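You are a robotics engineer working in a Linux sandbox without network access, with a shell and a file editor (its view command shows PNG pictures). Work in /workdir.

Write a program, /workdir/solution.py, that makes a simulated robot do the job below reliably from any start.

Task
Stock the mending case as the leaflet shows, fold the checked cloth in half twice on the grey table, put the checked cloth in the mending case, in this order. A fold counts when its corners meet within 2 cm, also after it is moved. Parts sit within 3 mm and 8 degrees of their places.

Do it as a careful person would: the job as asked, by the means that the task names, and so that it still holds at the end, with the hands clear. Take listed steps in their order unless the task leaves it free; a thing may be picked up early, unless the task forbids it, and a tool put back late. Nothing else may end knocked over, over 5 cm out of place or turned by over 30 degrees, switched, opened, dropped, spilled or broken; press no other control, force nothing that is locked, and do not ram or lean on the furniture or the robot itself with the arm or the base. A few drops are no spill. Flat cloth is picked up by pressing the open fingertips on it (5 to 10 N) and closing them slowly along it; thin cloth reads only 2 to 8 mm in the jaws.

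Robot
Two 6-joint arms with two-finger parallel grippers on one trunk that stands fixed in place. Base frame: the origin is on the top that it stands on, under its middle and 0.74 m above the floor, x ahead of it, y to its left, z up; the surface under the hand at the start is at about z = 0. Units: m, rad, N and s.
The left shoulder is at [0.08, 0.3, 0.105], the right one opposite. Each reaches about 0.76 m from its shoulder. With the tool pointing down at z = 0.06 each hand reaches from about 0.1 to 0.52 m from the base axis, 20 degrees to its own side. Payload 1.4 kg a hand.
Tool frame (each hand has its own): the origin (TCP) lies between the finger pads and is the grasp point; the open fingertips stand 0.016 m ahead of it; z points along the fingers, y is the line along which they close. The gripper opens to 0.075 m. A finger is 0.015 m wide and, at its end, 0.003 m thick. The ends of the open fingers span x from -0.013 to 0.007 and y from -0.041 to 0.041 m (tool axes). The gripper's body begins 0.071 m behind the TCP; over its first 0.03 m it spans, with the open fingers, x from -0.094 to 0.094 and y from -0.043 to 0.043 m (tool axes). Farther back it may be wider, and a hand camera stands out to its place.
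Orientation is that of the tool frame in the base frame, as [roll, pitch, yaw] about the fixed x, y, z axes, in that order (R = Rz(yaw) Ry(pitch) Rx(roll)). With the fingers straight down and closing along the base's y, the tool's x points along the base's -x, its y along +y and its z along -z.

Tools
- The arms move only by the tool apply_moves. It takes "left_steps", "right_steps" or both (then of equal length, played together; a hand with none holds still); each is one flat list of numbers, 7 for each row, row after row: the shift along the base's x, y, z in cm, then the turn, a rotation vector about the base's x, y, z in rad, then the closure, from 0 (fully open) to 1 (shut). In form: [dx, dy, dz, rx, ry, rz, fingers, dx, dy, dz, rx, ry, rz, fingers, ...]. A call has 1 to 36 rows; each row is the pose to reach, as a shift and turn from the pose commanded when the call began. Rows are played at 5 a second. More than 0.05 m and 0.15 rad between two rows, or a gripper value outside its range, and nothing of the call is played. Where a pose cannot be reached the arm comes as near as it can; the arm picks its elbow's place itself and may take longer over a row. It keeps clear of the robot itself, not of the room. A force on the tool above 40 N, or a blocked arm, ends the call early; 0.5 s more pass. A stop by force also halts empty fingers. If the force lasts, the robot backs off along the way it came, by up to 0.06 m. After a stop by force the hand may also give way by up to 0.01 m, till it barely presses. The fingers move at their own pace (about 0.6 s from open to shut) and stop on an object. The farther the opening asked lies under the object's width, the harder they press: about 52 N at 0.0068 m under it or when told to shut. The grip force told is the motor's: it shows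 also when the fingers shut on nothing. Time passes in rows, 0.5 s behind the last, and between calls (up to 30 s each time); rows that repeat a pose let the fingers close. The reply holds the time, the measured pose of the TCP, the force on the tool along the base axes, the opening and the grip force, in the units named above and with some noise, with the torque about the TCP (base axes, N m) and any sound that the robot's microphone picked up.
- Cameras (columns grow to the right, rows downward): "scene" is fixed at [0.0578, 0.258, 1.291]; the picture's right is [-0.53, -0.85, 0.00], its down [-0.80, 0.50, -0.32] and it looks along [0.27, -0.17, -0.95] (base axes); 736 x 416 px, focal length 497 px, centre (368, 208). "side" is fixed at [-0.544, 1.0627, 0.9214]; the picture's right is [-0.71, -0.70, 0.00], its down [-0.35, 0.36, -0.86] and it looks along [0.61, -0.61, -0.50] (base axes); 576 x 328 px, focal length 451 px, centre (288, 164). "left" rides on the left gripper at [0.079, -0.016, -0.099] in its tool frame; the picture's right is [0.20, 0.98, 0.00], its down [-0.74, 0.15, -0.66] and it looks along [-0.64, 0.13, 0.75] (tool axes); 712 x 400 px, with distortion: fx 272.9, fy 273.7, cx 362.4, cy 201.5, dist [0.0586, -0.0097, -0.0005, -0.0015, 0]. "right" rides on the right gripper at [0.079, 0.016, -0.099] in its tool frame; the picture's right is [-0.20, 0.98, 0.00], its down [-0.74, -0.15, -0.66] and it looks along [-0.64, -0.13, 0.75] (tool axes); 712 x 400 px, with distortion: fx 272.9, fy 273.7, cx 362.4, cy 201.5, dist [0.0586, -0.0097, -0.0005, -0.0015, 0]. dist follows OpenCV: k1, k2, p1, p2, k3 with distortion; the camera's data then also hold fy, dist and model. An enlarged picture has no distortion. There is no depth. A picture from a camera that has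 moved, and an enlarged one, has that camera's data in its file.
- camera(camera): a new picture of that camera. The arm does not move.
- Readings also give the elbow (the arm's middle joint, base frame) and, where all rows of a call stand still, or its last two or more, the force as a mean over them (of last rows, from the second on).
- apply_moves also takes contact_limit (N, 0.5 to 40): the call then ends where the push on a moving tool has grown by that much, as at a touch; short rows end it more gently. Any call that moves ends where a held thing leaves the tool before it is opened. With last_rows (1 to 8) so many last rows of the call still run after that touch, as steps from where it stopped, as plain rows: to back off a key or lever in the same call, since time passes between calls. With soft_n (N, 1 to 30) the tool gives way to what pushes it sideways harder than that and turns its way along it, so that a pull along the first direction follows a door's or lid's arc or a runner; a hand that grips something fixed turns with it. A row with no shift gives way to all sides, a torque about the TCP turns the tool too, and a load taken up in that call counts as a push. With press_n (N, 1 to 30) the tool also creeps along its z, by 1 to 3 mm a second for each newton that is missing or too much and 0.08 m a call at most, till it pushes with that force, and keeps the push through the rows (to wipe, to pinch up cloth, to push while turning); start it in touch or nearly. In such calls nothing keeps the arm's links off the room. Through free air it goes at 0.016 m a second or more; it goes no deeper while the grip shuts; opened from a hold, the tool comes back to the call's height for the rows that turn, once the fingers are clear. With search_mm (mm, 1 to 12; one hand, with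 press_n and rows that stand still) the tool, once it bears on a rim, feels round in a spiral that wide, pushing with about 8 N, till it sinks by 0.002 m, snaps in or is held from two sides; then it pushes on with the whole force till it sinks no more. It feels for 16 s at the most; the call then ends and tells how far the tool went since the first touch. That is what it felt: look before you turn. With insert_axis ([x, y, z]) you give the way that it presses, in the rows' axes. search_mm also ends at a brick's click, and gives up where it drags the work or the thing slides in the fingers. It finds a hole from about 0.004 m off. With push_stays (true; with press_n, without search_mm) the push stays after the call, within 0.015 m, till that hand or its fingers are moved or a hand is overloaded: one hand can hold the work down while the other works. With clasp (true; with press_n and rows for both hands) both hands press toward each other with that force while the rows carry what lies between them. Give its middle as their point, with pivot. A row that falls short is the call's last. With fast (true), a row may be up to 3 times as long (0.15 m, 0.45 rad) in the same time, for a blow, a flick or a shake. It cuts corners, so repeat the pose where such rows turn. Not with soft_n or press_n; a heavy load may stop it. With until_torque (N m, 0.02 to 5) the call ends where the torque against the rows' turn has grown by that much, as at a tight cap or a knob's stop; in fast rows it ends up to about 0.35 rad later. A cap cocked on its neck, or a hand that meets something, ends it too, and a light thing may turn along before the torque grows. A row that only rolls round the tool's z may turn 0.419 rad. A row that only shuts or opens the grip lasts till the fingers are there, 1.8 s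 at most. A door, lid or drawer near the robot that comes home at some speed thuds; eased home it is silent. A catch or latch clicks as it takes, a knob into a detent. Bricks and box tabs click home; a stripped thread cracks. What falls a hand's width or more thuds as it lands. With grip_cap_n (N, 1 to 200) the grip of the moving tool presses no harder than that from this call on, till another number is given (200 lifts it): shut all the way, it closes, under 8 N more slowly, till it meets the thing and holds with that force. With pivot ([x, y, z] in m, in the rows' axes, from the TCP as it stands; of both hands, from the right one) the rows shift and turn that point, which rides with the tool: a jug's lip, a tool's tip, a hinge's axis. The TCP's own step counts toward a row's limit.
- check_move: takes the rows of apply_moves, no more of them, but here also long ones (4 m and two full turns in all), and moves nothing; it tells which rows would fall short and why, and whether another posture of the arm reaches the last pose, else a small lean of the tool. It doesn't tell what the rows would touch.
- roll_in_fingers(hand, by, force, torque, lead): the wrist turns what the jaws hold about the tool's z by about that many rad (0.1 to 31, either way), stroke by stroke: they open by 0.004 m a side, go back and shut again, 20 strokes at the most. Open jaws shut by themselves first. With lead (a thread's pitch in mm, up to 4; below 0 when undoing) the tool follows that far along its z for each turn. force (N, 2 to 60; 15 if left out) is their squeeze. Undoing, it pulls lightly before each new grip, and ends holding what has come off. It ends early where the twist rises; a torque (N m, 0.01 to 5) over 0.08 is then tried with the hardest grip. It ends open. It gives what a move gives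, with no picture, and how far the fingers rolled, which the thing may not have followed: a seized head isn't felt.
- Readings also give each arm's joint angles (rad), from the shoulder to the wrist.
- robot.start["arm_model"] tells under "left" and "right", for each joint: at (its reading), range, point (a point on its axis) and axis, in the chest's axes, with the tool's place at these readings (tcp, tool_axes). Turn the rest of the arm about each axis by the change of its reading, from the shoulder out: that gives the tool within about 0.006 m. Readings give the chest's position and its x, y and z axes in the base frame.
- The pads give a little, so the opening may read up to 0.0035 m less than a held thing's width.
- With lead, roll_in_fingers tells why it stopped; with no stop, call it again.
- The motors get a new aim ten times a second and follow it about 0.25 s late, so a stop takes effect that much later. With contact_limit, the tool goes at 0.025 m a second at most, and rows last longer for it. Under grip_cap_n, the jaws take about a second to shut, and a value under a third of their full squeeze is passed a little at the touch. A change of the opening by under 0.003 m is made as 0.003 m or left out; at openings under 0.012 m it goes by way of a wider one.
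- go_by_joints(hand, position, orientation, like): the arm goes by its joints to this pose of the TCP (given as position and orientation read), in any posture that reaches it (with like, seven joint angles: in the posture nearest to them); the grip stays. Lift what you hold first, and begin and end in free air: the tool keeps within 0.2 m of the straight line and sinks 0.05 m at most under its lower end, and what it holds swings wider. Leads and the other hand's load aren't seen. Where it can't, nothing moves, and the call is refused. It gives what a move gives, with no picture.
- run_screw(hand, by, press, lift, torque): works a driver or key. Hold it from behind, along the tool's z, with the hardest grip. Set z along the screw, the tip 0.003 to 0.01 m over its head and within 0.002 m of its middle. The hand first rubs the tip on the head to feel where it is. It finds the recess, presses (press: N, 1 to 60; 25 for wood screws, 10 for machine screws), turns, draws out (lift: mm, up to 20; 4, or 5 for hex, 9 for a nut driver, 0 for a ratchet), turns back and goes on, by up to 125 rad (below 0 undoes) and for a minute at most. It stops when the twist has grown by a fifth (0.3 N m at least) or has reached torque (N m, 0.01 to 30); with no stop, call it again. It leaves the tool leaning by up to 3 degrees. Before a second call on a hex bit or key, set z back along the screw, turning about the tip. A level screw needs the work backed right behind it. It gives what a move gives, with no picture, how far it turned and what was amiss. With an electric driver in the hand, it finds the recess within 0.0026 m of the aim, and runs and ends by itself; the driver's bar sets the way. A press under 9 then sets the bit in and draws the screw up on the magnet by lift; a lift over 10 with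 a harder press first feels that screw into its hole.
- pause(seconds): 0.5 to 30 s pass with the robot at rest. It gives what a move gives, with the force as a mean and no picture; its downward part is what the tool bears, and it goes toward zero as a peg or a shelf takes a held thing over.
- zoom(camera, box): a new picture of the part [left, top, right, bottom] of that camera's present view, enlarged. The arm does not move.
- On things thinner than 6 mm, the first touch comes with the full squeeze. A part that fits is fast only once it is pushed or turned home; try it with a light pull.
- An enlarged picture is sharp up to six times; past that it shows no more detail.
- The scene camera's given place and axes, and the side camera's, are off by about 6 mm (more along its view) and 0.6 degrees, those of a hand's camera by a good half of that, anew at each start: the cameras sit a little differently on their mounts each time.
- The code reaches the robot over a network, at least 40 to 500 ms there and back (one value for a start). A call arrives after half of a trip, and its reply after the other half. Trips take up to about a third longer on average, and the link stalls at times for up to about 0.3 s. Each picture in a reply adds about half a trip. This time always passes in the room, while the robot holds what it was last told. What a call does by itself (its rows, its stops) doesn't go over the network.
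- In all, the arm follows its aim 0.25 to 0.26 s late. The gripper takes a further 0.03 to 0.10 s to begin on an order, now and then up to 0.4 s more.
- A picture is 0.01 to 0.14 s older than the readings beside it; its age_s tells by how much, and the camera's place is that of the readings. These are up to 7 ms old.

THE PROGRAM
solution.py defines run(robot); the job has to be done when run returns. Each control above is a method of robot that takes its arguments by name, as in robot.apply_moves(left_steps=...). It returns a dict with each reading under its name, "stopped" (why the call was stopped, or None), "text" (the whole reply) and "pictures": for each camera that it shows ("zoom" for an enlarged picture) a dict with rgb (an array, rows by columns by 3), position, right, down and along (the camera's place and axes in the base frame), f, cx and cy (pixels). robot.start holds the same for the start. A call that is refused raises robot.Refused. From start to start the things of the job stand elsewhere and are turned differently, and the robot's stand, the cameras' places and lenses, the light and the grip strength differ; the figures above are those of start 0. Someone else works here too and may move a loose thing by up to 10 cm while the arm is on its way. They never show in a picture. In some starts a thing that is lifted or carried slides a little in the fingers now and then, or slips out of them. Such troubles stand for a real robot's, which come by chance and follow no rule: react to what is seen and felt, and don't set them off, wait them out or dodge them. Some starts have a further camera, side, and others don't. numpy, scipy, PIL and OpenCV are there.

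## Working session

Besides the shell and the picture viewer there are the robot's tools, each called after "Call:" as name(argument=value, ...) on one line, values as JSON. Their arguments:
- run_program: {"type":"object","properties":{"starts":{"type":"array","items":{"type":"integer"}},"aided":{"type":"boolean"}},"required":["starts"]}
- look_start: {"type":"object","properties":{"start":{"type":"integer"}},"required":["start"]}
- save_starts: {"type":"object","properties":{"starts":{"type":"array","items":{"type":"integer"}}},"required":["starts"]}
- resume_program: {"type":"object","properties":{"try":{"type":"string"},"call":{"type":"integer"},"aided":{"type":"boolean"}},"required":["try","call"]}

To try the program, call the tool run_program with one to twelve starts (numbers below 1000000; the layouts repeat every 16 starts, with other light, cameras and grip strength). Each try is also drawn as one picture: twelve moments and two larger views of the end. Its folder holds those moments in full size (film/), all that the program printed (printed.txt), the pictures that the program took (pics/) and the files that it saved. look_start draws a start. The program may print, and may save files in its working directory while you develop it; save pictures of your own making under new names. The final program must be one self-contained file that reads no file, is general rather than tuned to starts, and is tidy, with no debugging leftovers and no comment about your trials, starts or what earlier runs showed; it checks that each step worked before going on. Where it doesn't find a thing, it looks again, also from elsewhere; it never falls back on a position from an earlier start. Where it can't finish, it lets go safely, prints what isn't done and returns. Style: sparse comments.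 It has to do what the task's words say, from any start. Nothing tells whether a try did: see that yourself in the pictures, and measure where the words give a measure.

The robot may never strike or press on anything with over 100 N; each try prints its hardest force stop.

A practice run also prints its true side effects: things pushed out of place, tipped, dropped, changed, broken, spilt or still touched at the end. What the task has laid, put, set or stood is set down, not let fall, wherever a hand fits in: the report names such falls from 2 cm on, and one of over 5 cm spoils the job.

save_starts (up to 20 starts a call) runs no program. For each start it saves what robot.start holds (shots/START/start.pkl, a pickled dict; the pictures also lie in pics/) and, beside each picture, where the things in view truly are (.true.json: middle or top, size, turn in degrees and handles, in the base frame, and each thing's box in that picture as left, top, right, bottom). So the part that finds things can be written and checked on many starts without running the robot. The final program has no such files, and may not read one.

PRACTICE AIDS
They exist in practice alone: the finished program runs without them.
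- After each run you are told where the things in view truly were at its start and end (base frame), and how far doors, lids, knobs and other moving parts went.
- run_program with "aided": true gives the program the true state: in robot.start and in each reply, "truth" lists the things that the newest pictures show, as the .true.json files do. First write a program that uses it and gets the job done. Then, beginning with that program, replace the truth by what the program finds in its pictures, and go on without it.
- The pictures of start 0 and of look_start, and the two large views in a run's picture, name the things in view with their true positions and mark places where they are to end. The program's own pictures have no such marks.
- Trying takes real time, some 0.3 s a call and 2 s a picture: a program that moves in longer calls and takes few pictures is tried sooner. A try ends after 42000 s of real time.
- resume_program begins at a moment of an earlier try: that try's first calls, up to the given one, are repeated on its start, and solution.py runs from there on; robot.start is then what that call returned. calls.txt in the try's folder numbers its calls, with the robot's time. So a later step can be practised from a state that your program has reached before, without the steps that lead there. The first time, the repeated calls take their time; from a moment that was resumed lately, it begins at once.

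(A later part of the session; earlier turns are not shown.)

View /workdir/v/a.png

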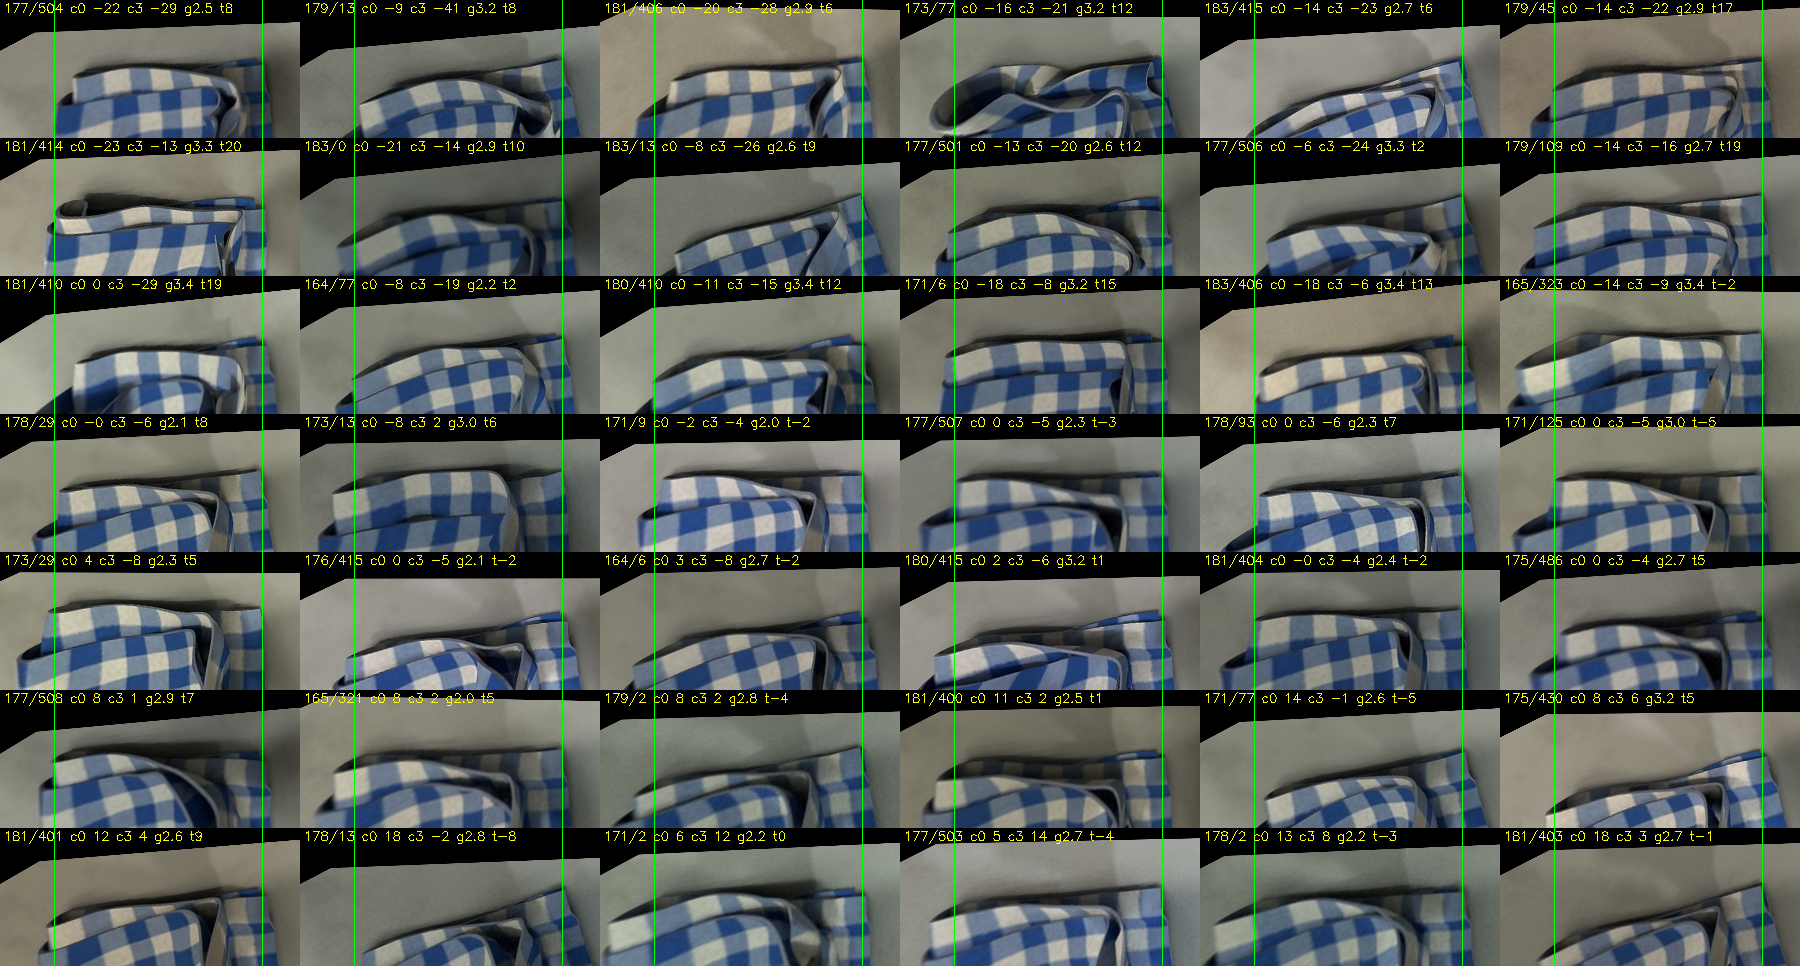

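```bash
cd /workdir && cat > t120.py <<'E'
from devlib import *
from scipy.stats import spearmanr
K,R,Yv,names=pickle.load(open('v/pull2.pkl','rb'))
M=lambda d:np.linalg.norm(d[:,None]-d[None],axis=-1).max()
rows=[]
for d,y in zip(K,Yv):
    N=d['N']; p=N['pressed'][0]; h=N['high'][-1]; dn=N['down'][-1]
    v=load(d['view']); c=d['c']; best=[]
    steps=np.arange(-.03,.06,.001)
    for turn in np.arange(-.4,.41,.02):
        axes=np.array([X,Y])@rot(turn*Z).T
        ev=cloth_evidence([v],c+grid(steps,steps)@axes,.08).reshape(len(steps),-1)
        s=ev[::-1,::-1].cumsum(0).cumsum(1); best.append((s.max()-ev.clip(0).sum(),turn))
    t=np.degrees(max(best)[1]); hands=np.degrees(np.arctan2(dn[5][0]-dn[4][0],dn[4][1]-dn[5][1]))
    a0=np.degrees(np.arctan2(p[0][1]-p[1][1],p[0][0]-p[1][0]))
    rows.append((a0,h[0][1]-p[0][1],h[0][1]-h[1][1],t,hands,t-hands,dn[4][1]-dn[5][1],p[4][1]-p[5][1],y[0],y[1],y[3],y[4],M(d['fold'])))
    d['turn']=t
A=np.array(rows); np.set_printoptions(precision=2)
nm='a0 moved lateral turn hands twist spacing spacing0'.split()
print(A.mean(0),A.std(0),sep='\n')
for n,c in zip(nm,spearmanr(A)[0]): print('%8s'%n,c)
o=np.argsort(A[:,3])
for q in np.array_split(o,7): print(A[q].mean(0).round(1),A[q][:,8:12].std(0).round(1),(A[q,-1]>19).mean().round(2))
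pickle.dump((K,R,Yv,names,A),open('v/pull3.pkl','wb'))
E
python3 t120.py
```

```text
Traceback (most recent call last):
  File "/workdir/t120.py", line 7, in <module>
    N=d['N']; p=N['pressed'][0]; h=N['high'][-1]; dn=N['down'][-1]
                                   ~^^^^^^^^
KeyError: 'high'
```

```bash
cd /workdir && sed -i "s/h=N\['high'\]\[-1\]/h=N.get('high',N.get('low',N['pull']))[0]/; s/h\[0\]\[1\]-p\[0\]\[1\],h\[0\]\[1\]-h\[1\]\[1\]/h[1][1]-p[1][1],h[0][1]-h[1][1]/" t120.py && python3 t120.py
```

```text
[  4.04  25.82  29.69  11.25   3.16   8.09 105.49 112.87  -0.49  -6.23   1.92  -0.97  18.17]
[ 2.87 13.31 11.2   4.49  1.99  4.32  3.79  3.61  8.37  8.31  6.14  4.39  5.92]
      a0 [ 1.    0.51 -0.14 -0.06 -0.16  0.04  0.04 -0.25  0.12  0.14 -0.09  0.02  0.08]
   moved [ 0.51  1.   -0.56 -0.   -0.54  0.25  0.07 -0.36  0.12  0.1   0.02  0.17 -0.05]
 lateral [-0.14 -0.56  1.    0.23  0.77 -0.11  0.04  0.35 -0.24 -0.22 -0.07 -0.05  0.03]
    turn [-0.06 -0.    0.23  1.    0.34  0.89  0.08  0.16  0.05 -0.05  0.05 -0.01  0.03]
   hands [-0.16 -0.54  0.77  0.34  1.   -0.09 -0.01  0.29 -0.22 -0.08 -0.09 -0.24  0.14]
   twist [ 0.04  0.25 -0.11  0.89 -0.09  1.    0.06  0.03  0.15  0.02  0.1   0.13 -0.07]
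 spacing [ 0.04  0.07  0.04  0.08 -0.01  0.06  1.    0.53 -0.13 -0.12  0.27  0.23 -0.  ]
spacing0 [-0.25 -0.36  0.35  0.16  0.29  0.03  0.53  1.   -0.23 -0.37  0.25  0.24  0.1 ]
[  4.1  30.1  22.1   5.    1.7   3.2 105.2 111.8  -1.9  -5.2   2.2  -2.1  17.4] [7.5 3.5 6.2 5.4] 0.28
[  3.5  23.6  27.2   7.6   2.7   4.8 103.8 111.7  -0.1  -3.5   1.5   0.3  17.4] [6.7 7.8 5.  3.2] 0.33
[  3.2  18.9  32.    9.    3.3   5.6 104.6 112.    0.   -4.    0.5  -2.4  16.3] [5.8 5.6 7.9 5.4] 0.17
[  4.8  29.3  31.1  11.    3.    8.  107.2 114.2  -5.3 -11.    1.4   0.5  20.2] [8.8 9.3 6.9 5. ] 0.56
[  5.8  28.6  33.7  12.4   3.9   8.6 105.6 112.4   3.7  -6.5   0.6  -1.1  20.2] [ 9.1 11.9  5.   3.1] 0.44
[  3.1  25.2  31.4  14.8   3.5  11.3 105.7 113.9   0.   -7.4   4.4  -1.4  19.2] [8.6 7.3 6.4 3.8] 0.39
[  3.7  25.1  30.3  19.    3.9  15.1 106.3 114.1   0.2  -6.    2.9  -0.5  16.6] [8.9 7.7 3.5 3.3] 0.28
```

```bash
cd /workdir && cat > t121.py <<'E'
from devlib import *
K,R,Yv,names,A=pickle.load(open('v/pull3.pkl','rb'))
import re
ims=[]
for i,d in enumerate(K):
    if not re.match(sys.argv[1],d['name']): continue
    name=d['name'].replace('/','_start'); V=runviews(name)
    after=[v for v in V if v['n']>d['view']['n'] and v['camera']=='scene' and 'survey' in v['who']][0]
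    for m in (d['scene'],after):
        v=load(m); c=d['c']; s=.00093
        xs=np.arange(.24,-.04,-s)[:300]; ys=np.arange(-.06,.22,s)[:300]
        pts=(c+grid(xs,ys,[.003])).reshape(len(xs),len(ys),3).transpose(1,0,2)
        uv=v.project(pts).astype(np.float32); im=cv2.remap(bgr(v),uv[...,0],uv[...,1],cv2.INTER_LINEAR)
        cv2.rectangle(im,(int(.074/s),int(.06/s)),(int(.24/s),int(.226/s)),(0,255,0),1)
        cv2.putText(im,f"{d['name']} c0 {Yv[i,0]:.0f} c3 {Yv[i,1]:.0f} t{A[i,3]:.0f} h{A[i,4]:.0f}",(3,12),0,.42,(0,255,255),1); ims.append(im)
while len(ims)%6: ims.append(ims[0]*0)
cv2.imwrite('v/a.png',np.vstack([np.hstack(ims[i:i+6]) for i in range(0,len(ims),6)]))
E
python3 t121.py 183
```

```text
(no output)
```

View /workdir/v/a.png

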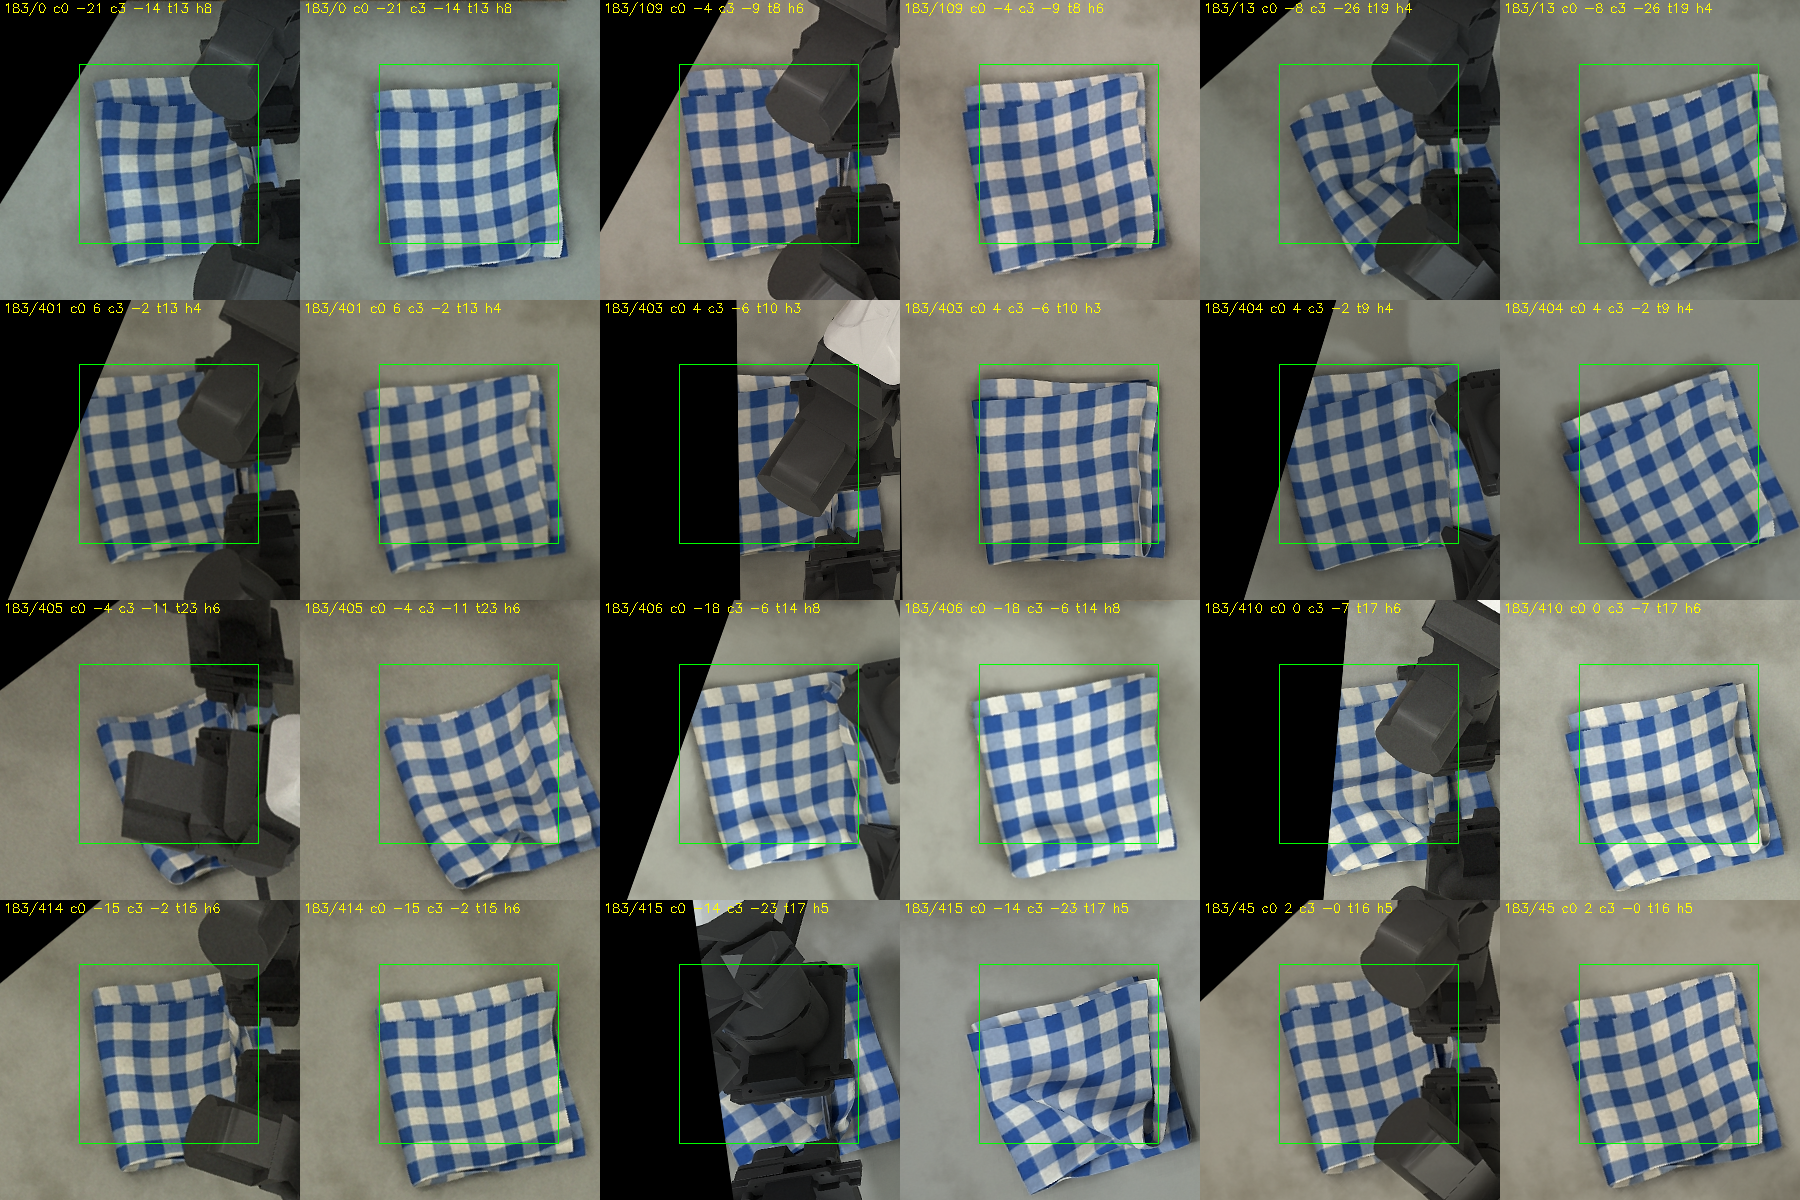

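```bash
cd /workdir && python3 vw.py "see_corners:s:0 dev_look:l:1:.25,0,.6 dev_look:l:2:.15,0,.75 dev_look:l:3:.15,0,.75 dev_look:r:3:.1,0,.75 see_corners:s:1" 183/{415,405,410,109,403,401}; grep -h "now \(pressed\|lift\|high\|low\)" runs/183_start{415,405,13,410,109,403,401}/log.txt | cut -c10-
```

```text
ow pressed 131,339,2 147,6,1 479,18,1 460,351,1 | 446,331,-1 466,32,1
 now pressed 446,54,1 116,20,1 113,22,2 435,54,3 | 409,200,2 428,82,0
 now lift 412,75,88 131,24,1 129,26,3 414,62,101 | 389,194,76 410,84,79
 now high 447,104,170 259,58,1 262,61,3 444,92,181 | 448,229,164 449,114,162
 now low 364,108,81 257,59,1 260,61,3 360,97,93 | 363,230,77 366,116,72
ow pressed 129,342,2 148,11,1 477,24,1 459,357,1 | 443,338,-1 466,42,2
 now pressed 446,56,1 115,18,1 110,25,5 434,63,5 | 407,200,2 430,83,1
 now lift 411,75,81 132,28,1 128,35,5 415,58,91 | 393,192,78 408,85,74
 now high 448,113,175 271,63,2 269,69,5 446,96,185 | 451,235,166 450,123,170
 now low 362,115,103 271,63,2 269,69,4 358,99,114 | 361,234,100 365,124,96
ow pressed 138,241,2 144,-92,1 476,-93,1 470,241,1 | 454,225,-2 464,-74,0
 now pressed 466,-24,1 136,-42,1 132,-41,2 455,-22,3 | 436,123,1 452,7,2
 now pressed 468,-13,1 143,-42,1 143,-44,2 459,-1,3 | 423,116,17 457,15,2
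 now lift 448,-2,81 164,-43,1 163,-45,2 443,2,81 | 417,117,75 436,19,74
 now high 458,4,171 259,-29,2 262,-32,2 453,8,171 | 449,128,164 449,24,162
 now low 368,4,108 260,-29,2 262,-32,2 364,8,106 | 364,128,103 363,25,97
ow pressed 138,274,2 145,-59,1 476,-59,1 470,275,1 | 452,257,-1 465,-40,0
 now pressed 463,-1,1 131,-6,1 125,-1,3 450,-0,3 | 439,151,1 448,28,1
 now lift 431,14,83 155,-10,1 149,-4,3 431,13,93 | 420,144,75 429,36,75
 now high 448,31,175 265,-11,1 257,-6,3 446,31,185 | 450,164,165 450,52,166
 now low 364,34,85 267,-10,1 259,-6,3 359,34,94 | 365,164,78 366,53,75
ow pressed 134,247,2 141,-87,1 472,-87,1 466,247,1 | 452,229,-0 460,-69,-1
 now pressed 466,-17,1 135,-37,1 132,-40,2 455,-9,5 | 438,124,2 451,13,1
 now lift 433,5,79 145,-38,1 142,-40,3 435,-9,93 | 419,120,75 430,16,72
 now high 452,19,174 247,-31,1 243,-34,3 450,5,188 | 450,134,164 451,28,165
 now low 362,19,107 251,-31,1 248,-34,2 357,6,120 | 365,135,102 365,28,99
ow pressed 120,179,2 146,-153,1 475,-136,1 451,198,1 | 437,180,0 462,-117,0
 now pressed 467,-81,1 133,-89,1 129,-85,2 455,-79,3 | 438,69,3 456,-48,1
 now lift 435,-54,73 144,-86,1 140,-81,2 436,-66,86 | 419,65,73 434,-44,67
 now high 451,-35,164 247,-72,1 242,-68,2 449,-46,176 | 449,83,164 452,-27,157
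 now low 364,-36,78 246,-72,1 241,-67,2 360,-47,89 | 364,84,77 365,-26,71
ow pressed 128,238,2 145,-92,1 477,-82,1 460,251,1 | 447,234,-0 465,-64,1
 now pressed 466,-22,1 135,-37,1 131,-36,2 453,-24,2 | 443,120,1 451,9,2
 now lift 436,-8,83 147,-38,1 142,-37,2 437,-22,85 | 425,115,75 431,12,73
 now high 452,7,179 249,-33,1 244,-32,2 451,-7,182 | 450,131,165 451,26,168
 now low 362,7,108 254,-33,1 249,-32,2 363,-6,112 | 365,131,103 365,25,97
```

View /workdir/v/a.png

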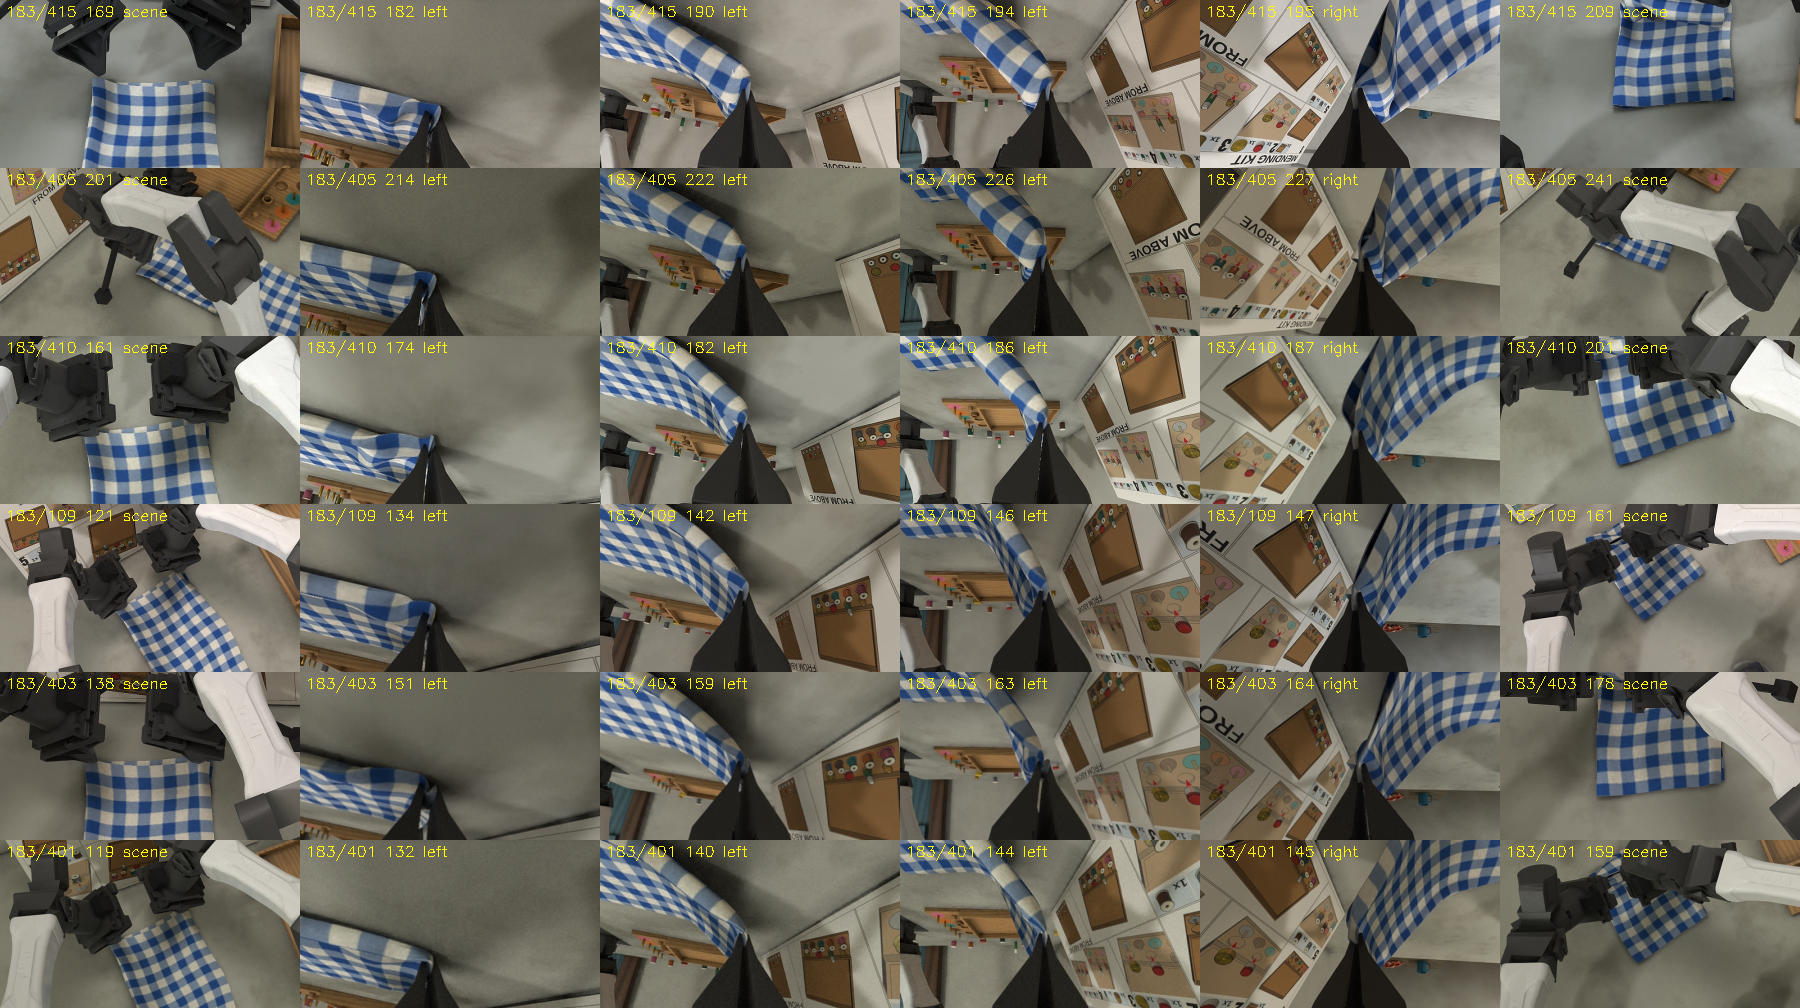

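```bash
cd /workdir && cat > t122.py <<'E'
from devlib import *
import re,f18
from scipy.stats import spearmanr
K,R,Yv,names,A=pickle.load(open('v/pull3.pkl','rb'))
TX={d['name']:d['text'] for d in f18.load('16[45]|17|18')}
rows=[];G=[]
for d,y,a,r in zip(K,Yv,A,R):
    N=d['N']; p=N['pressed'][-1]
    if 'low' not in N or d['n']>1: continue
    lo=N['low'][0]; w=re.findall(r'NOTE width (\S+)',TX[d['name']])
    u=(p[0]-p[1])[:2]; u/=norm(u); lt=(p[4]-p[0])[:2]@[-u[1],u[0]]; lx=(p[4]-p[5])[:2]@u
    rows.append((lo[1:3,0].mean(),a[3],y[0],y[1],a[-1],lt,lx,float(w[0]) if w else 155,r[2],r[3],a[2],a[1],p[4][2],p[0][1])); G.append(d['name'])
B=np.array(rows); np.set_printoptions(precision=2)
g=np.array([x[:3] for x in G])
for k in np.unique(g): print(k,(g==k).sum(),np.sort(B[g==k,0]).round(),np.median(B[g==k,5]).round())
nm='xend turn c0 c3 M ltip lx width gl gr lateral moved ltz y0'.split()
ok=g>='177'
for n,c in zip(nm,spearmanr(B[ok])[0]): print('%8s'%n,c[:5])
for i in np.argsort(B[:,0]):
    if g[i]>='179': print('%8s'%G[i],' '.join('%6.1f'%x for x in B[i]))
E
python3 t122.py
```

```text
164 12 [252. 253. 253. 254. 254. 255. 256. 256. 258. 259. 265. 266.] 143.0
165 9 [252. 255. 256. 259. 260. 260. 262. 265. 267.] 143.0
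171 11 [252. 252. 254. 257. 258. 260. 260. 262. 262. 266. 274.] 142.0
173 4 [254. 258. 262. 270.] 143.0
175 10 [256. 259. 259. 262. 263. 264. 265. 266. 268. 274.] 143.0
176 9 [254. 256. 257. 258. 261. 264. 270. 273. 284.] 142.0
177 9 [246. 254. 256. 258. 258. 268. 270. 270. 276.] 143.0
178 12 [244. 245. 249. 251. 252. 253. 254. 254. 255. 260. 260. 263.] 143.0
179 8 [239. 244. 244. 244. 248. 257. 258. 266.] 151.0
180 12 [234. 235. 235. 240. 244. 245. 246. 248. 250. 252. 258. 264.] 144.0
181 11 [232. 234. 240. 240. 242. 244. 246. 247. 248. 253. 270.] 146.0
183 11 [244. 246. 250. 252. 252. 256. 256. 258. 258. 263. 270.] 145.0
    xend [ 1.    0.42 -0.21 -0.45  0.34]
    turn [ 0.42  1.    0.08 -0.04  0.05]
      c0 [-0.21  0.08  1.    0.64 -0.2 ]
      c3 [-0.45 -0.04  0.64  1.   -0.45]
       M [ 0.34  0.05 -0.2  -0.45  1.  ]
    ltip [-0.15  0.04  0.07 -0.08  0.08]
      lx [-0.04  0.05 -0.45 -0.15  0.06]
   width [ 0.35  0.32 -0.18 -0.42  0.25]
      gl [ 0.27 -0.05  0.11 -0.18  0.16]
      gr [ 0.25  0.17 -0.32 -0.24  0.4 ]
 lateral [ 0.21  0.13 -0.4  -0.37  0.06]
   moved [-0.23 -0.04  0.07  0.16  0.06]
     ltz [-0.18 -0.09 -0.01  0.01  0.12]
      y0 [-0.11  0.21 -0.21 -0.09  0.15]
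 181/400  231.5   10.3   11.0    2.0   19.6  146.4   -8.8  157.3    2.8    2.5   33.0   49.0    3.0   88.0
 180/414  234.0   13.8    5.0   -3.0   15.1  143.6   -8.9  153.8    2.5    2.5   25.0   60.0    3.0  107.0
 181/412  234.0    4.6    6.5    1.5   16.4  145.2   -5.0  146.0    2.7    2.6   20.0   62.0    2.0  110.0
 180/406  235.0   11.5    3.0    0.0   13.9  143.0   -8.0  152.0    2.5    2.5   27.0   62.0    3.0  103.0
 180/412  235.0   11.5    0.0   -1.0   13.2  143.6   -5.2  145.4    2.7    2.6   23.0   53.0    1.0  106.0
   179/6  239.0   18.3    3.0   -1.0   14.5  151.8   -1.5  150.8    2.0    2.5   40.0   16.0    1.0   56.0
 181/406  239.5   10.3  -19.5  -28.5   30.3  144.2   -6.4  153.3    2.5    2.9   19.0   65.0    3.0   91.0
 180/403  240.0    8.0    5.0    1.0   17.2  144.5  -10.1  146.0    2.7    2.1   34.0   18.0    2.0  -74.0
 181/404  240.5    4.6   -0.5   -3.5   13.4  145.2   -9.6  150.6    2.7    2.4   25.0   22.0   -2.0  -75.0
 181/414  242.5    4.6  -23.0  -13.0   29.4  150.0   12.0  157.0    2.7    3.3   26.0   29.0    3.0   58.0
 179/109  243.5    8.0  -13.5  -15.5   21.0  150.5   -1.7  144.7    1.8    2.7   51.0    5.0    2.0  -16.0
   179/2  243.5   11.5    8.5    2.5   17.1  154.8  -14.5  147.9    2.0    2.8   24.0   30.0    0.0  -58.0
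 183/403  243.5   10.3    3.5   -5.5   13.1  150.7  -15.2  157.0    4.6    2.7   37.0   17.0    3.0  -81.0
 180/400  243.5   13.8   -1.0   -6.0   11.4  144.2   -6.6  154.3    2.2    2.2   43.0   38.0    3.0   59.0
  179/45  244.0   10.3  -14.0  -22.0   25.1  151.3   -6.4  151.7    3.8    2.9   47.0    8.0    1.0  -24.0
 181/401  244.0   12.6   11.5    3.5   20.6  143.9   -6.0  149.8    2.9    2.6   41.0    3.0    2.0  -24.0
 180/405  245.0   11.5    6.0    1.0   15.0  143.5   -3.4  149.5    2.8    2.2   34.0   47.0    2.0   69.0
  183/45  245.5   16.0    2.5   -0.5   12.7  145.0   -5.1  149.9    2.4    2.6   42.0    5.0    0.0  -24.0
 181/415  246.0   11.5   -2.0    0.0   11.0  148.9   -2.9  158.2    2.3    3.2   24.0   32.0    2.0   47.0
 180/401  246.5   13.8    2.0   -1.0   12.4  144.9   -7.5  150.8    2.3    2.0   42.0    2.0    2.0  -23.0
 181/403  247.0   17.2   18.0    3.0   23.0  146.1  -15.7  150.1    3.0    2.7   21.0   29.0    3.0  -72.0
 181/405  248.0    8.0   -7.0   -5.0   15.4  142.4   -3.0  150.3    2.8    3.2   33.0   36.0    3.0   61.0
 180/415  248.0   11.5    2.0   -6.0   22.8  149.4    0.9  161.6    2.7    3.2   25.0   48.0    3.0   90.0
  179/93  248.5   13.8    8.0   -3.0   16.5  153.7   -4.2  145.5    1.9    2.5   41.0    3.0   -1.0  -15.0
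 183/109  249.5    8.0   -4.0   -9.0   15.1  142.4   -6.3  148.0    3.0    2.7   50.0    6.0    2.0  -17.0
 180/408  250.0   14.9    2.5   -0.5   13.0  143.6   -0.8  149.4    2.6    2.4   36.0   20.0    1.0   -7.0
 180/409  251.5    9.2    2.5   -1.5   15.7  143.4   -6.6  148.6    3.0    1.9   40.0    8.0   -2.0  -47.0
 183/401  251.5   12.6    6.5   -1.5   13.5  142.9   -3.0  147.2    2.7    2.6   40.0    4.0    1.0  -22.0
 183/404  252.0    9.2    4.5   -2.5   16.8  144.9   -9.5  150.9    2.7    2.4   31.0    9.0   -3.0  -76.0
 181/409  253.0   11.5    4.0   -2.0   13.9  151.8  -11.4  156.2    3.5    3.5   18.0   26.0   -2.0  -50.0
   183/0  256.0   12.6  -21.0  -14.0   26.6  147.3   15.6  156.4    2.2    2.9   49.0   30.0    2.0   31.0
 183/414  256.0   14.9  -15.0   -2.0   21.9  139.3   12.5  148.6    3.0    3.4   38.0   40.0    2.0   35.0
   179/0  257.0   18.3   -5.0   -6.0   13.5  150.6   -7.7  159.0    3.6    3.4   35.0   14.0    1.0   56.0
  179/77  257.5   14.9    9.5   -7.5   18.0  147.7   -6.7  151.7    2.9    2.6   42.0   18.0    1.0  -15.0
 183/406  258.0   13.8  -18.0   -6.0   24.7  144.3   -2.9  153.0    2.9    3.4   48.0   22.0    1.0   26.0
 183/415  258.5   17.2  -14.0  -23.0   25.2  149.0   -6.8  160.0    2.5    2.7   46.0   38.0    2.0   54.0
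 180/404  258.5   13.8   -7.5  -15.5   19.3  146.0  -11.5  152.4    2.4    2.4   33.0   20.0   -2.0  -77.0
 183/410  263.0   17.2    0.0   -7.0   12.5  152.3   -7.1  158.5    3.4    3.2   42.0   -5.0    1.0   -1.0
 180/410  264.0   10.3  -11.0  -15.0   28.8  151.6   -7.0  161.1    2.9    3.4   45.0   13.0    2.0  -16.0
  179/13  265.5   12.6   -9.0  -41.0   45.0  151.4   -9.5  151.8    3.2    3.2   51.0    0.0    1.0  -26.0
 181/410  269.5   12.6    0.0  -29.0   33.1  151.8   -8.1  157.7    4.0    3.4   51.0   13.0    2.0  -21.0
 183/405  270.0   22.9   -4.0  -11.0   14.3  147.5   -9.5  155.1    2.6    2.0   50.0   45.0    2.0   56.0
```

```bash
cd /workdir && python3 vw.py "see_corners:s:0 see_corners:l:0 dev_look:l:0:.15,0,.7 dev_look:l:1:.15,0,.7 dev_look:r:0:.15,0,.7 dev_look:r:1:.15,0,.7" 181/414 183/{414,0,406,410,45}; grep -h "now \(pressed\)\|splays" runs/181_start414/log.txt runs/183_start{414,0,406,410,45}/log.txt | cut -c10- | awk 'NR%4==3||NR%4==0'
```

```text
 splays 0.68 0.43
 now pressed 389,58,1 194,37,1 184,37,1 372,59,4 | 372,207,3 373,86,1
 splays 0.6 0.55
 now pressed 439,35,1 156,18,1 148,25,3 424,33,1 | 430,174,2 424,65,1
 splays 0.6 0.55
 now pressed 438,31,2 173,12,1 168,15,3 426,31,3 | 428,178,2 421,58,1
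 splays 0.6 0.55
 now pressed 450,26,1 121,20,1 114,29,3 434,24,2 | 430,170,1 435,53,1
 splays 0.6 0.55
 now pressed 463,-1,1 131,-6,1 125,-1,3 450,-0,3 | 439,151,1 448,28,1
 splays 0.6 0.55
 now pressed 468,-24,1 138,-41,1 132,-36,3 455,-24,3 | 444,120,0 455,6,0
```

View /workdir/v/a.png

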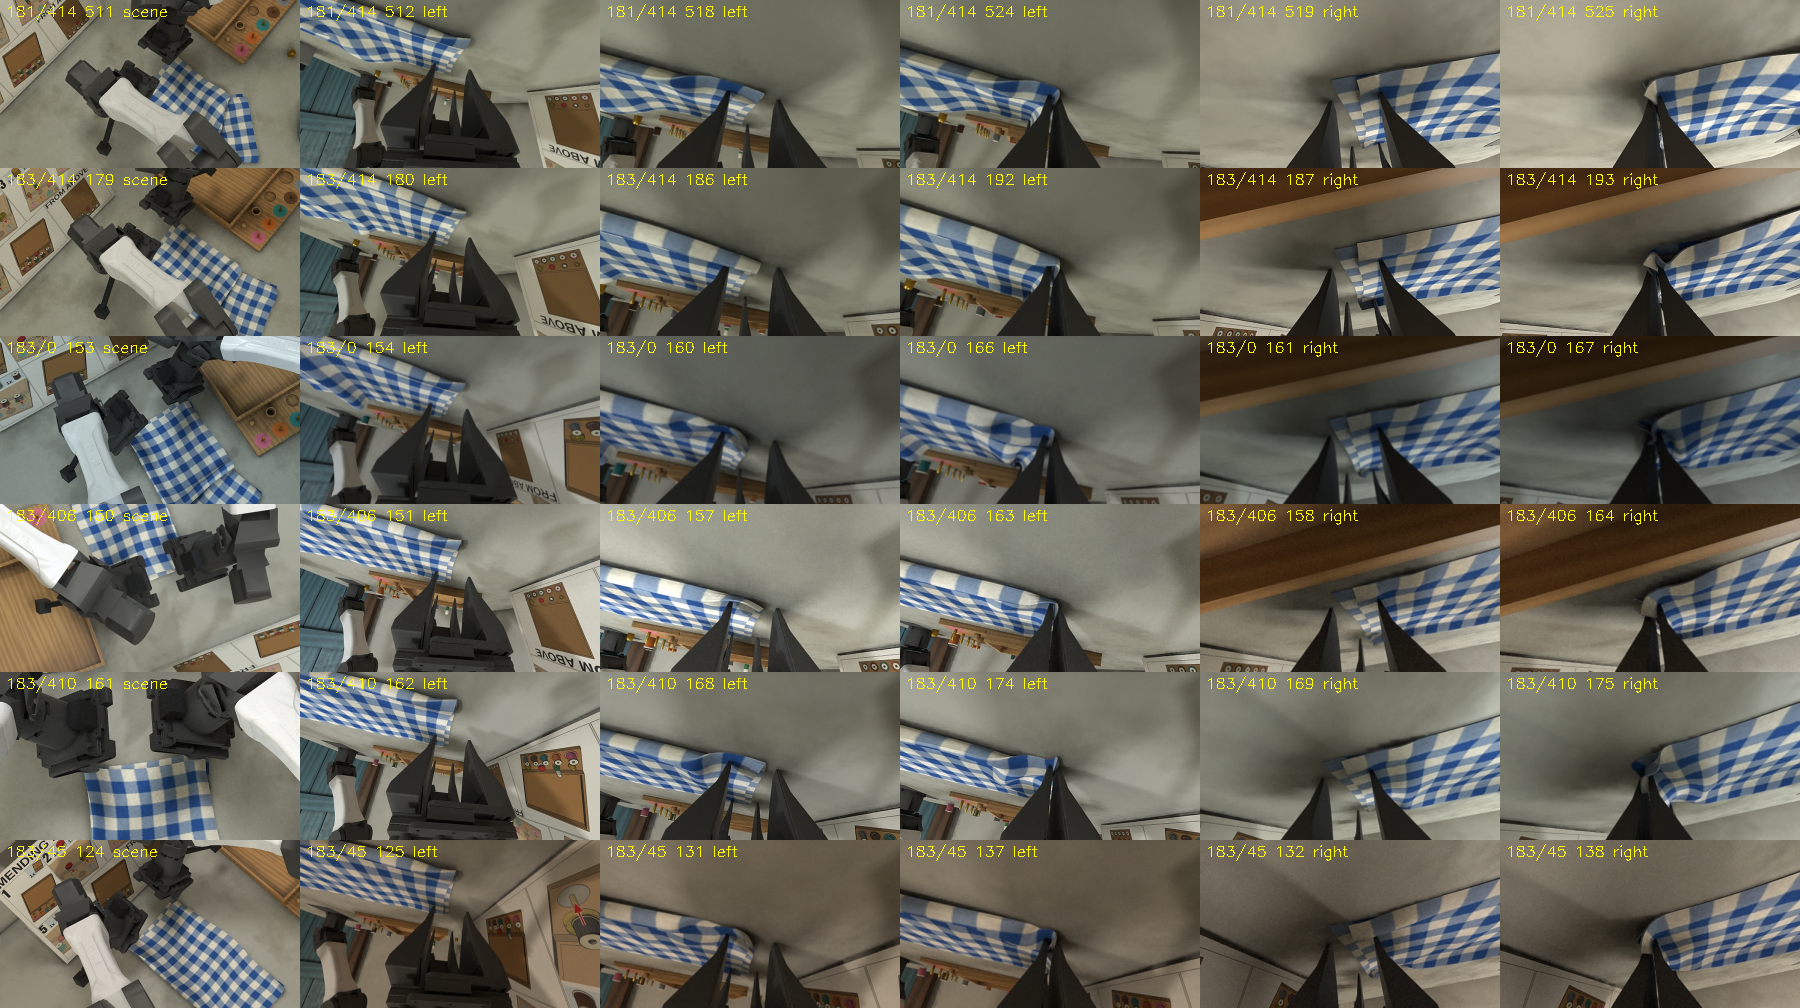

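```bash
cd /workdir && cat sl; sh sl 183_start{0,414,406,415,405} 180_start{414,406,412,400} | cut -c1-230; python3 - <<'E'
import f18,numpy as np
for k in ('16[45]','171','175','176','177','178','179','180','181','183'):
    print(k,[(d['name'][4:],int(np.linalg.norm(d['N']['pressed'][0][0]-d['N']['pressed'][0][1]))) for d in f18.load(k) if np.linalg.norm(d['N']['pressed'][0][0]-d['N']['pressed'][0][1])<325])
E
```

```text
for r in "$@"; do echo "== $r"; sed -n '/STATE fold1/,/ready2/p' runs/$r/log.txt | grep -E ' slide | cloth sheet' | tr -s ' ' | sed -E 's/^ ?[0-9]+ [0-9]+s //; s/slide \[[^]]*\]//; s/\[ ?1[67][0-9]\. 3[0-9.]*\] 0\.[0-9]*//; s/ z[0-9,-]*//g; s/\| max.*//; s/(expect|cloth) sheet//' | paste - -; done
== 183_start0
 -1.5067 left right [0.37 0.32 0.43 0.19] [0.35 0.08 0.21 0.1 ]  [324. 148.] -1.13 	 [326. 152.] -1.16  | 03:-13,-1 12:-5,2 
 -0.4124 left [0.36 0.11 0.27 0.06]  [266. 112.] -1.54 	 [280. 111.] -1.50 [182. 323.] 0.83 | 03:-12,4 12:-5,3 
== 183_start414
 -1.513 left right [0.37 0.32 0.43 0.19] [0.35 0.08 0.21 0.1 ]  [324. 148.] -1.13 	 [324. 150.] -1.13  | 03:-13,-7 12:-9,6 
 -0.4381 left [0.38 0.12 0.3 0.06]  [266. 112.] -1.53 	 [282. 113.] -1.47 [184. 322.] 0.81 | 03:-15,-1 12:-8,7 
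 -0.0987 left [0.25 0.07 0.23 0.08]  [276. 112.] -1.50 [184. 322.] 0.81	 [275. 114.] -1.50  | 03:-15,-1 12:-8,7 
== 183_start406
 -1.4917 left right [0.36 0.32 0.43 0.19] [0.35 0.08 0.21 0.1 ]  [323. 148.] -1.14 	 [323. 149.] -1.16  | 03:-14,-5 12:-10,5 
 -0.4142 left [0.36 0.11 0.28 0.05]  [274. 102.] -1.53 	 [276. 103.] -1.58  | 03:-15,1 12:-7,9 
== 183_start415
 -1.4883 left right [0.37 0.32 0.43 0.19] [0.35 0.08 0.21 0.1 ]  [323. 147.] -1.14 	 [329. 149.] -1.14  | 03:-10,-5 12:-4,1 
 -0.4309 left [0.32 0.09 0.23 0.05]  [267. 113.] -1.43 	 [267. 112.] -1.47  | 03:-11,-2 12:-3,2 
== 183_start405
 [355. 207.] -0.04  | 03:-10,-11 12:-7,-4 	 -1.5332 left right [0.36 0.33 0.43 0.19] [0.35 0.09 0.21 0.1 ]  [323. 149.] -1.13 
 [329. 149.] -1.14  | 03:-14,4 12:-6,4 	 -0.428 left [0.32 0.09 0.23 0.06]  [265. 113.] -1.43 
 [265. 115.] -1.47  | 03:-12,9 12:-5,6 	
== 180_start414
 -1.502 left [0.36 0.06 0.18 0.06]  [283. 167.] -0.77 	 [285. 169.] -0.81  | 03:-12,-7 12:-9,2 
 -0.764 left right [0.37 0.25 0.34 0.16] [0.2 0.09 0.1 0.11]  [228. 137.] -1.34 	 [228. 137.] -1.34  | 03:-13,0 12:-7,5 
 -0.2278 left right [0.35 0.16 0.34 0.16] [0.11 0.11 0.11 0.11]  [228. 137.] -1.34 	 [226. 136.] -1.33  | 03:-14,0 12:-7,6 
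 -0.2362 left right [0.34 0.16 0.34 0.16] [0.11 0.11 0.11 0.11]  [226. 136.] -1.33 	 [225. 136.] -1.33  | 03:-14,-1 12:-7,6 
 -0.2388 left right [0.34 0.16 0.34 0.16] [0.11 0.11 0.11 0.11]  [225. 136.] -1.33 	 [224. 135.] -1.32  | 03:-14,0 12:-8,5 
 -0.2465 left right [0.34 0.16 0.34 0.16] [0.11 0.11 0.11 0.11]  [224. 135.] -1.32 	 [224. 136.] -1.33  | 03:-14,0 12:-8,5 
== 180_start406
 -1.5195 left [0.4 0.08 0.24 0.05]  [293. 162.] -0.76 	 [294. 162.] -0.80  | 03:-12,-9 12:-10,1 
 -0.7737 left right [0.38 0.25 0.34 0.16] [0.21 0.08 0.11 0.11]  [230. 134.] -1.33 	 [231. 136.] -1.35  | 03:-15,-2 12:-7,7 
 -0.2247 left right [0.35 0.16 0.34 0.16] [0.11 0.11 0.11 0.11]  [231. 136.] -1.35 	 [228. 134.] -1.34  | 03:-14,-2 12:-8,6 
 -0.2299 left right [0.34 0.16 0.34 0.16] [0.11 0.11 0.11 0.11]  [228. 134.] -1.34 	 [227. 134.] -1.33  | 03:-15,-2 12:-8,6 
 -0.2358 left right [0.34 0.16 0.34 0.16] [0.11 0.11 0.11 0.11]  [227. 134.] -1.33 	 [226. 134.] -1.33  | 03:-15,-2 12:-8,7 
== 180_start412
 -1.5355 left [0.4 0.09 0.23 0.06]  [285. 176.] -0.75 	 [286. 178.] -0.79  | 03:-11,-6 12:-4,-1 
 -0.784 left right [0.37 0.26 0.34 0.16] [0.2 0.09 0.1 0.11]  [228. 138.] -1.33 	 [227. 140.] -1.34  | 03:-12,-2 12:-4,2 
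 -0.2274 left right [0.34 0.17 0.34 0.16] [0.11 0.11 0.1 0.11]  [227. 140.] -1.34 	 [225. 138.] -1.35  | 03:-12,-2 12:-5,1 
 -0.225 left right [0.34 0.16 0.34 0.16] [0.11 0.11 0.1 0.11]  [225. 138.] -1.35 	 [225. 137.] -1.34  | 03:-12,-1 12:-4,1 
 -0.2298 left right [0.34 0.16 0.34 0.16] [0.11 0.11 0.11 0.11]  [225. 137.] -1.34 	 [225. 138.] -1.34  | 03:-12,-1 12:-4,1 
== 180_start400
 -1.5164 left [0.34 0.14 0.15 0.13]  [213. 159.] -0.78 	 [213. 157.] -0.80  | 03:-10,-6 12:-2,-2 
 -0.7703 left right [0.3 0.24 0.34 0.15] [0.13 0.07 0.11 0.11]  [225. 134.] -1.31 	 [224. 131.] -1.30  | 03:-12,-2 12:-2,0 
 -0.2691 left [0.34 0.16 0.35 0.11]  [232. 114.] -1.46 	 [233. 116.] -1.46  | 03:-13,0 12:-3,0 
16[45] []
171 []
175 []
176 []
177 [('508', 322)]
178 []
179 []
180 [('415', 318)]
181 [('414', 196)]
183 [('0', 265), ('414', 283)]
```

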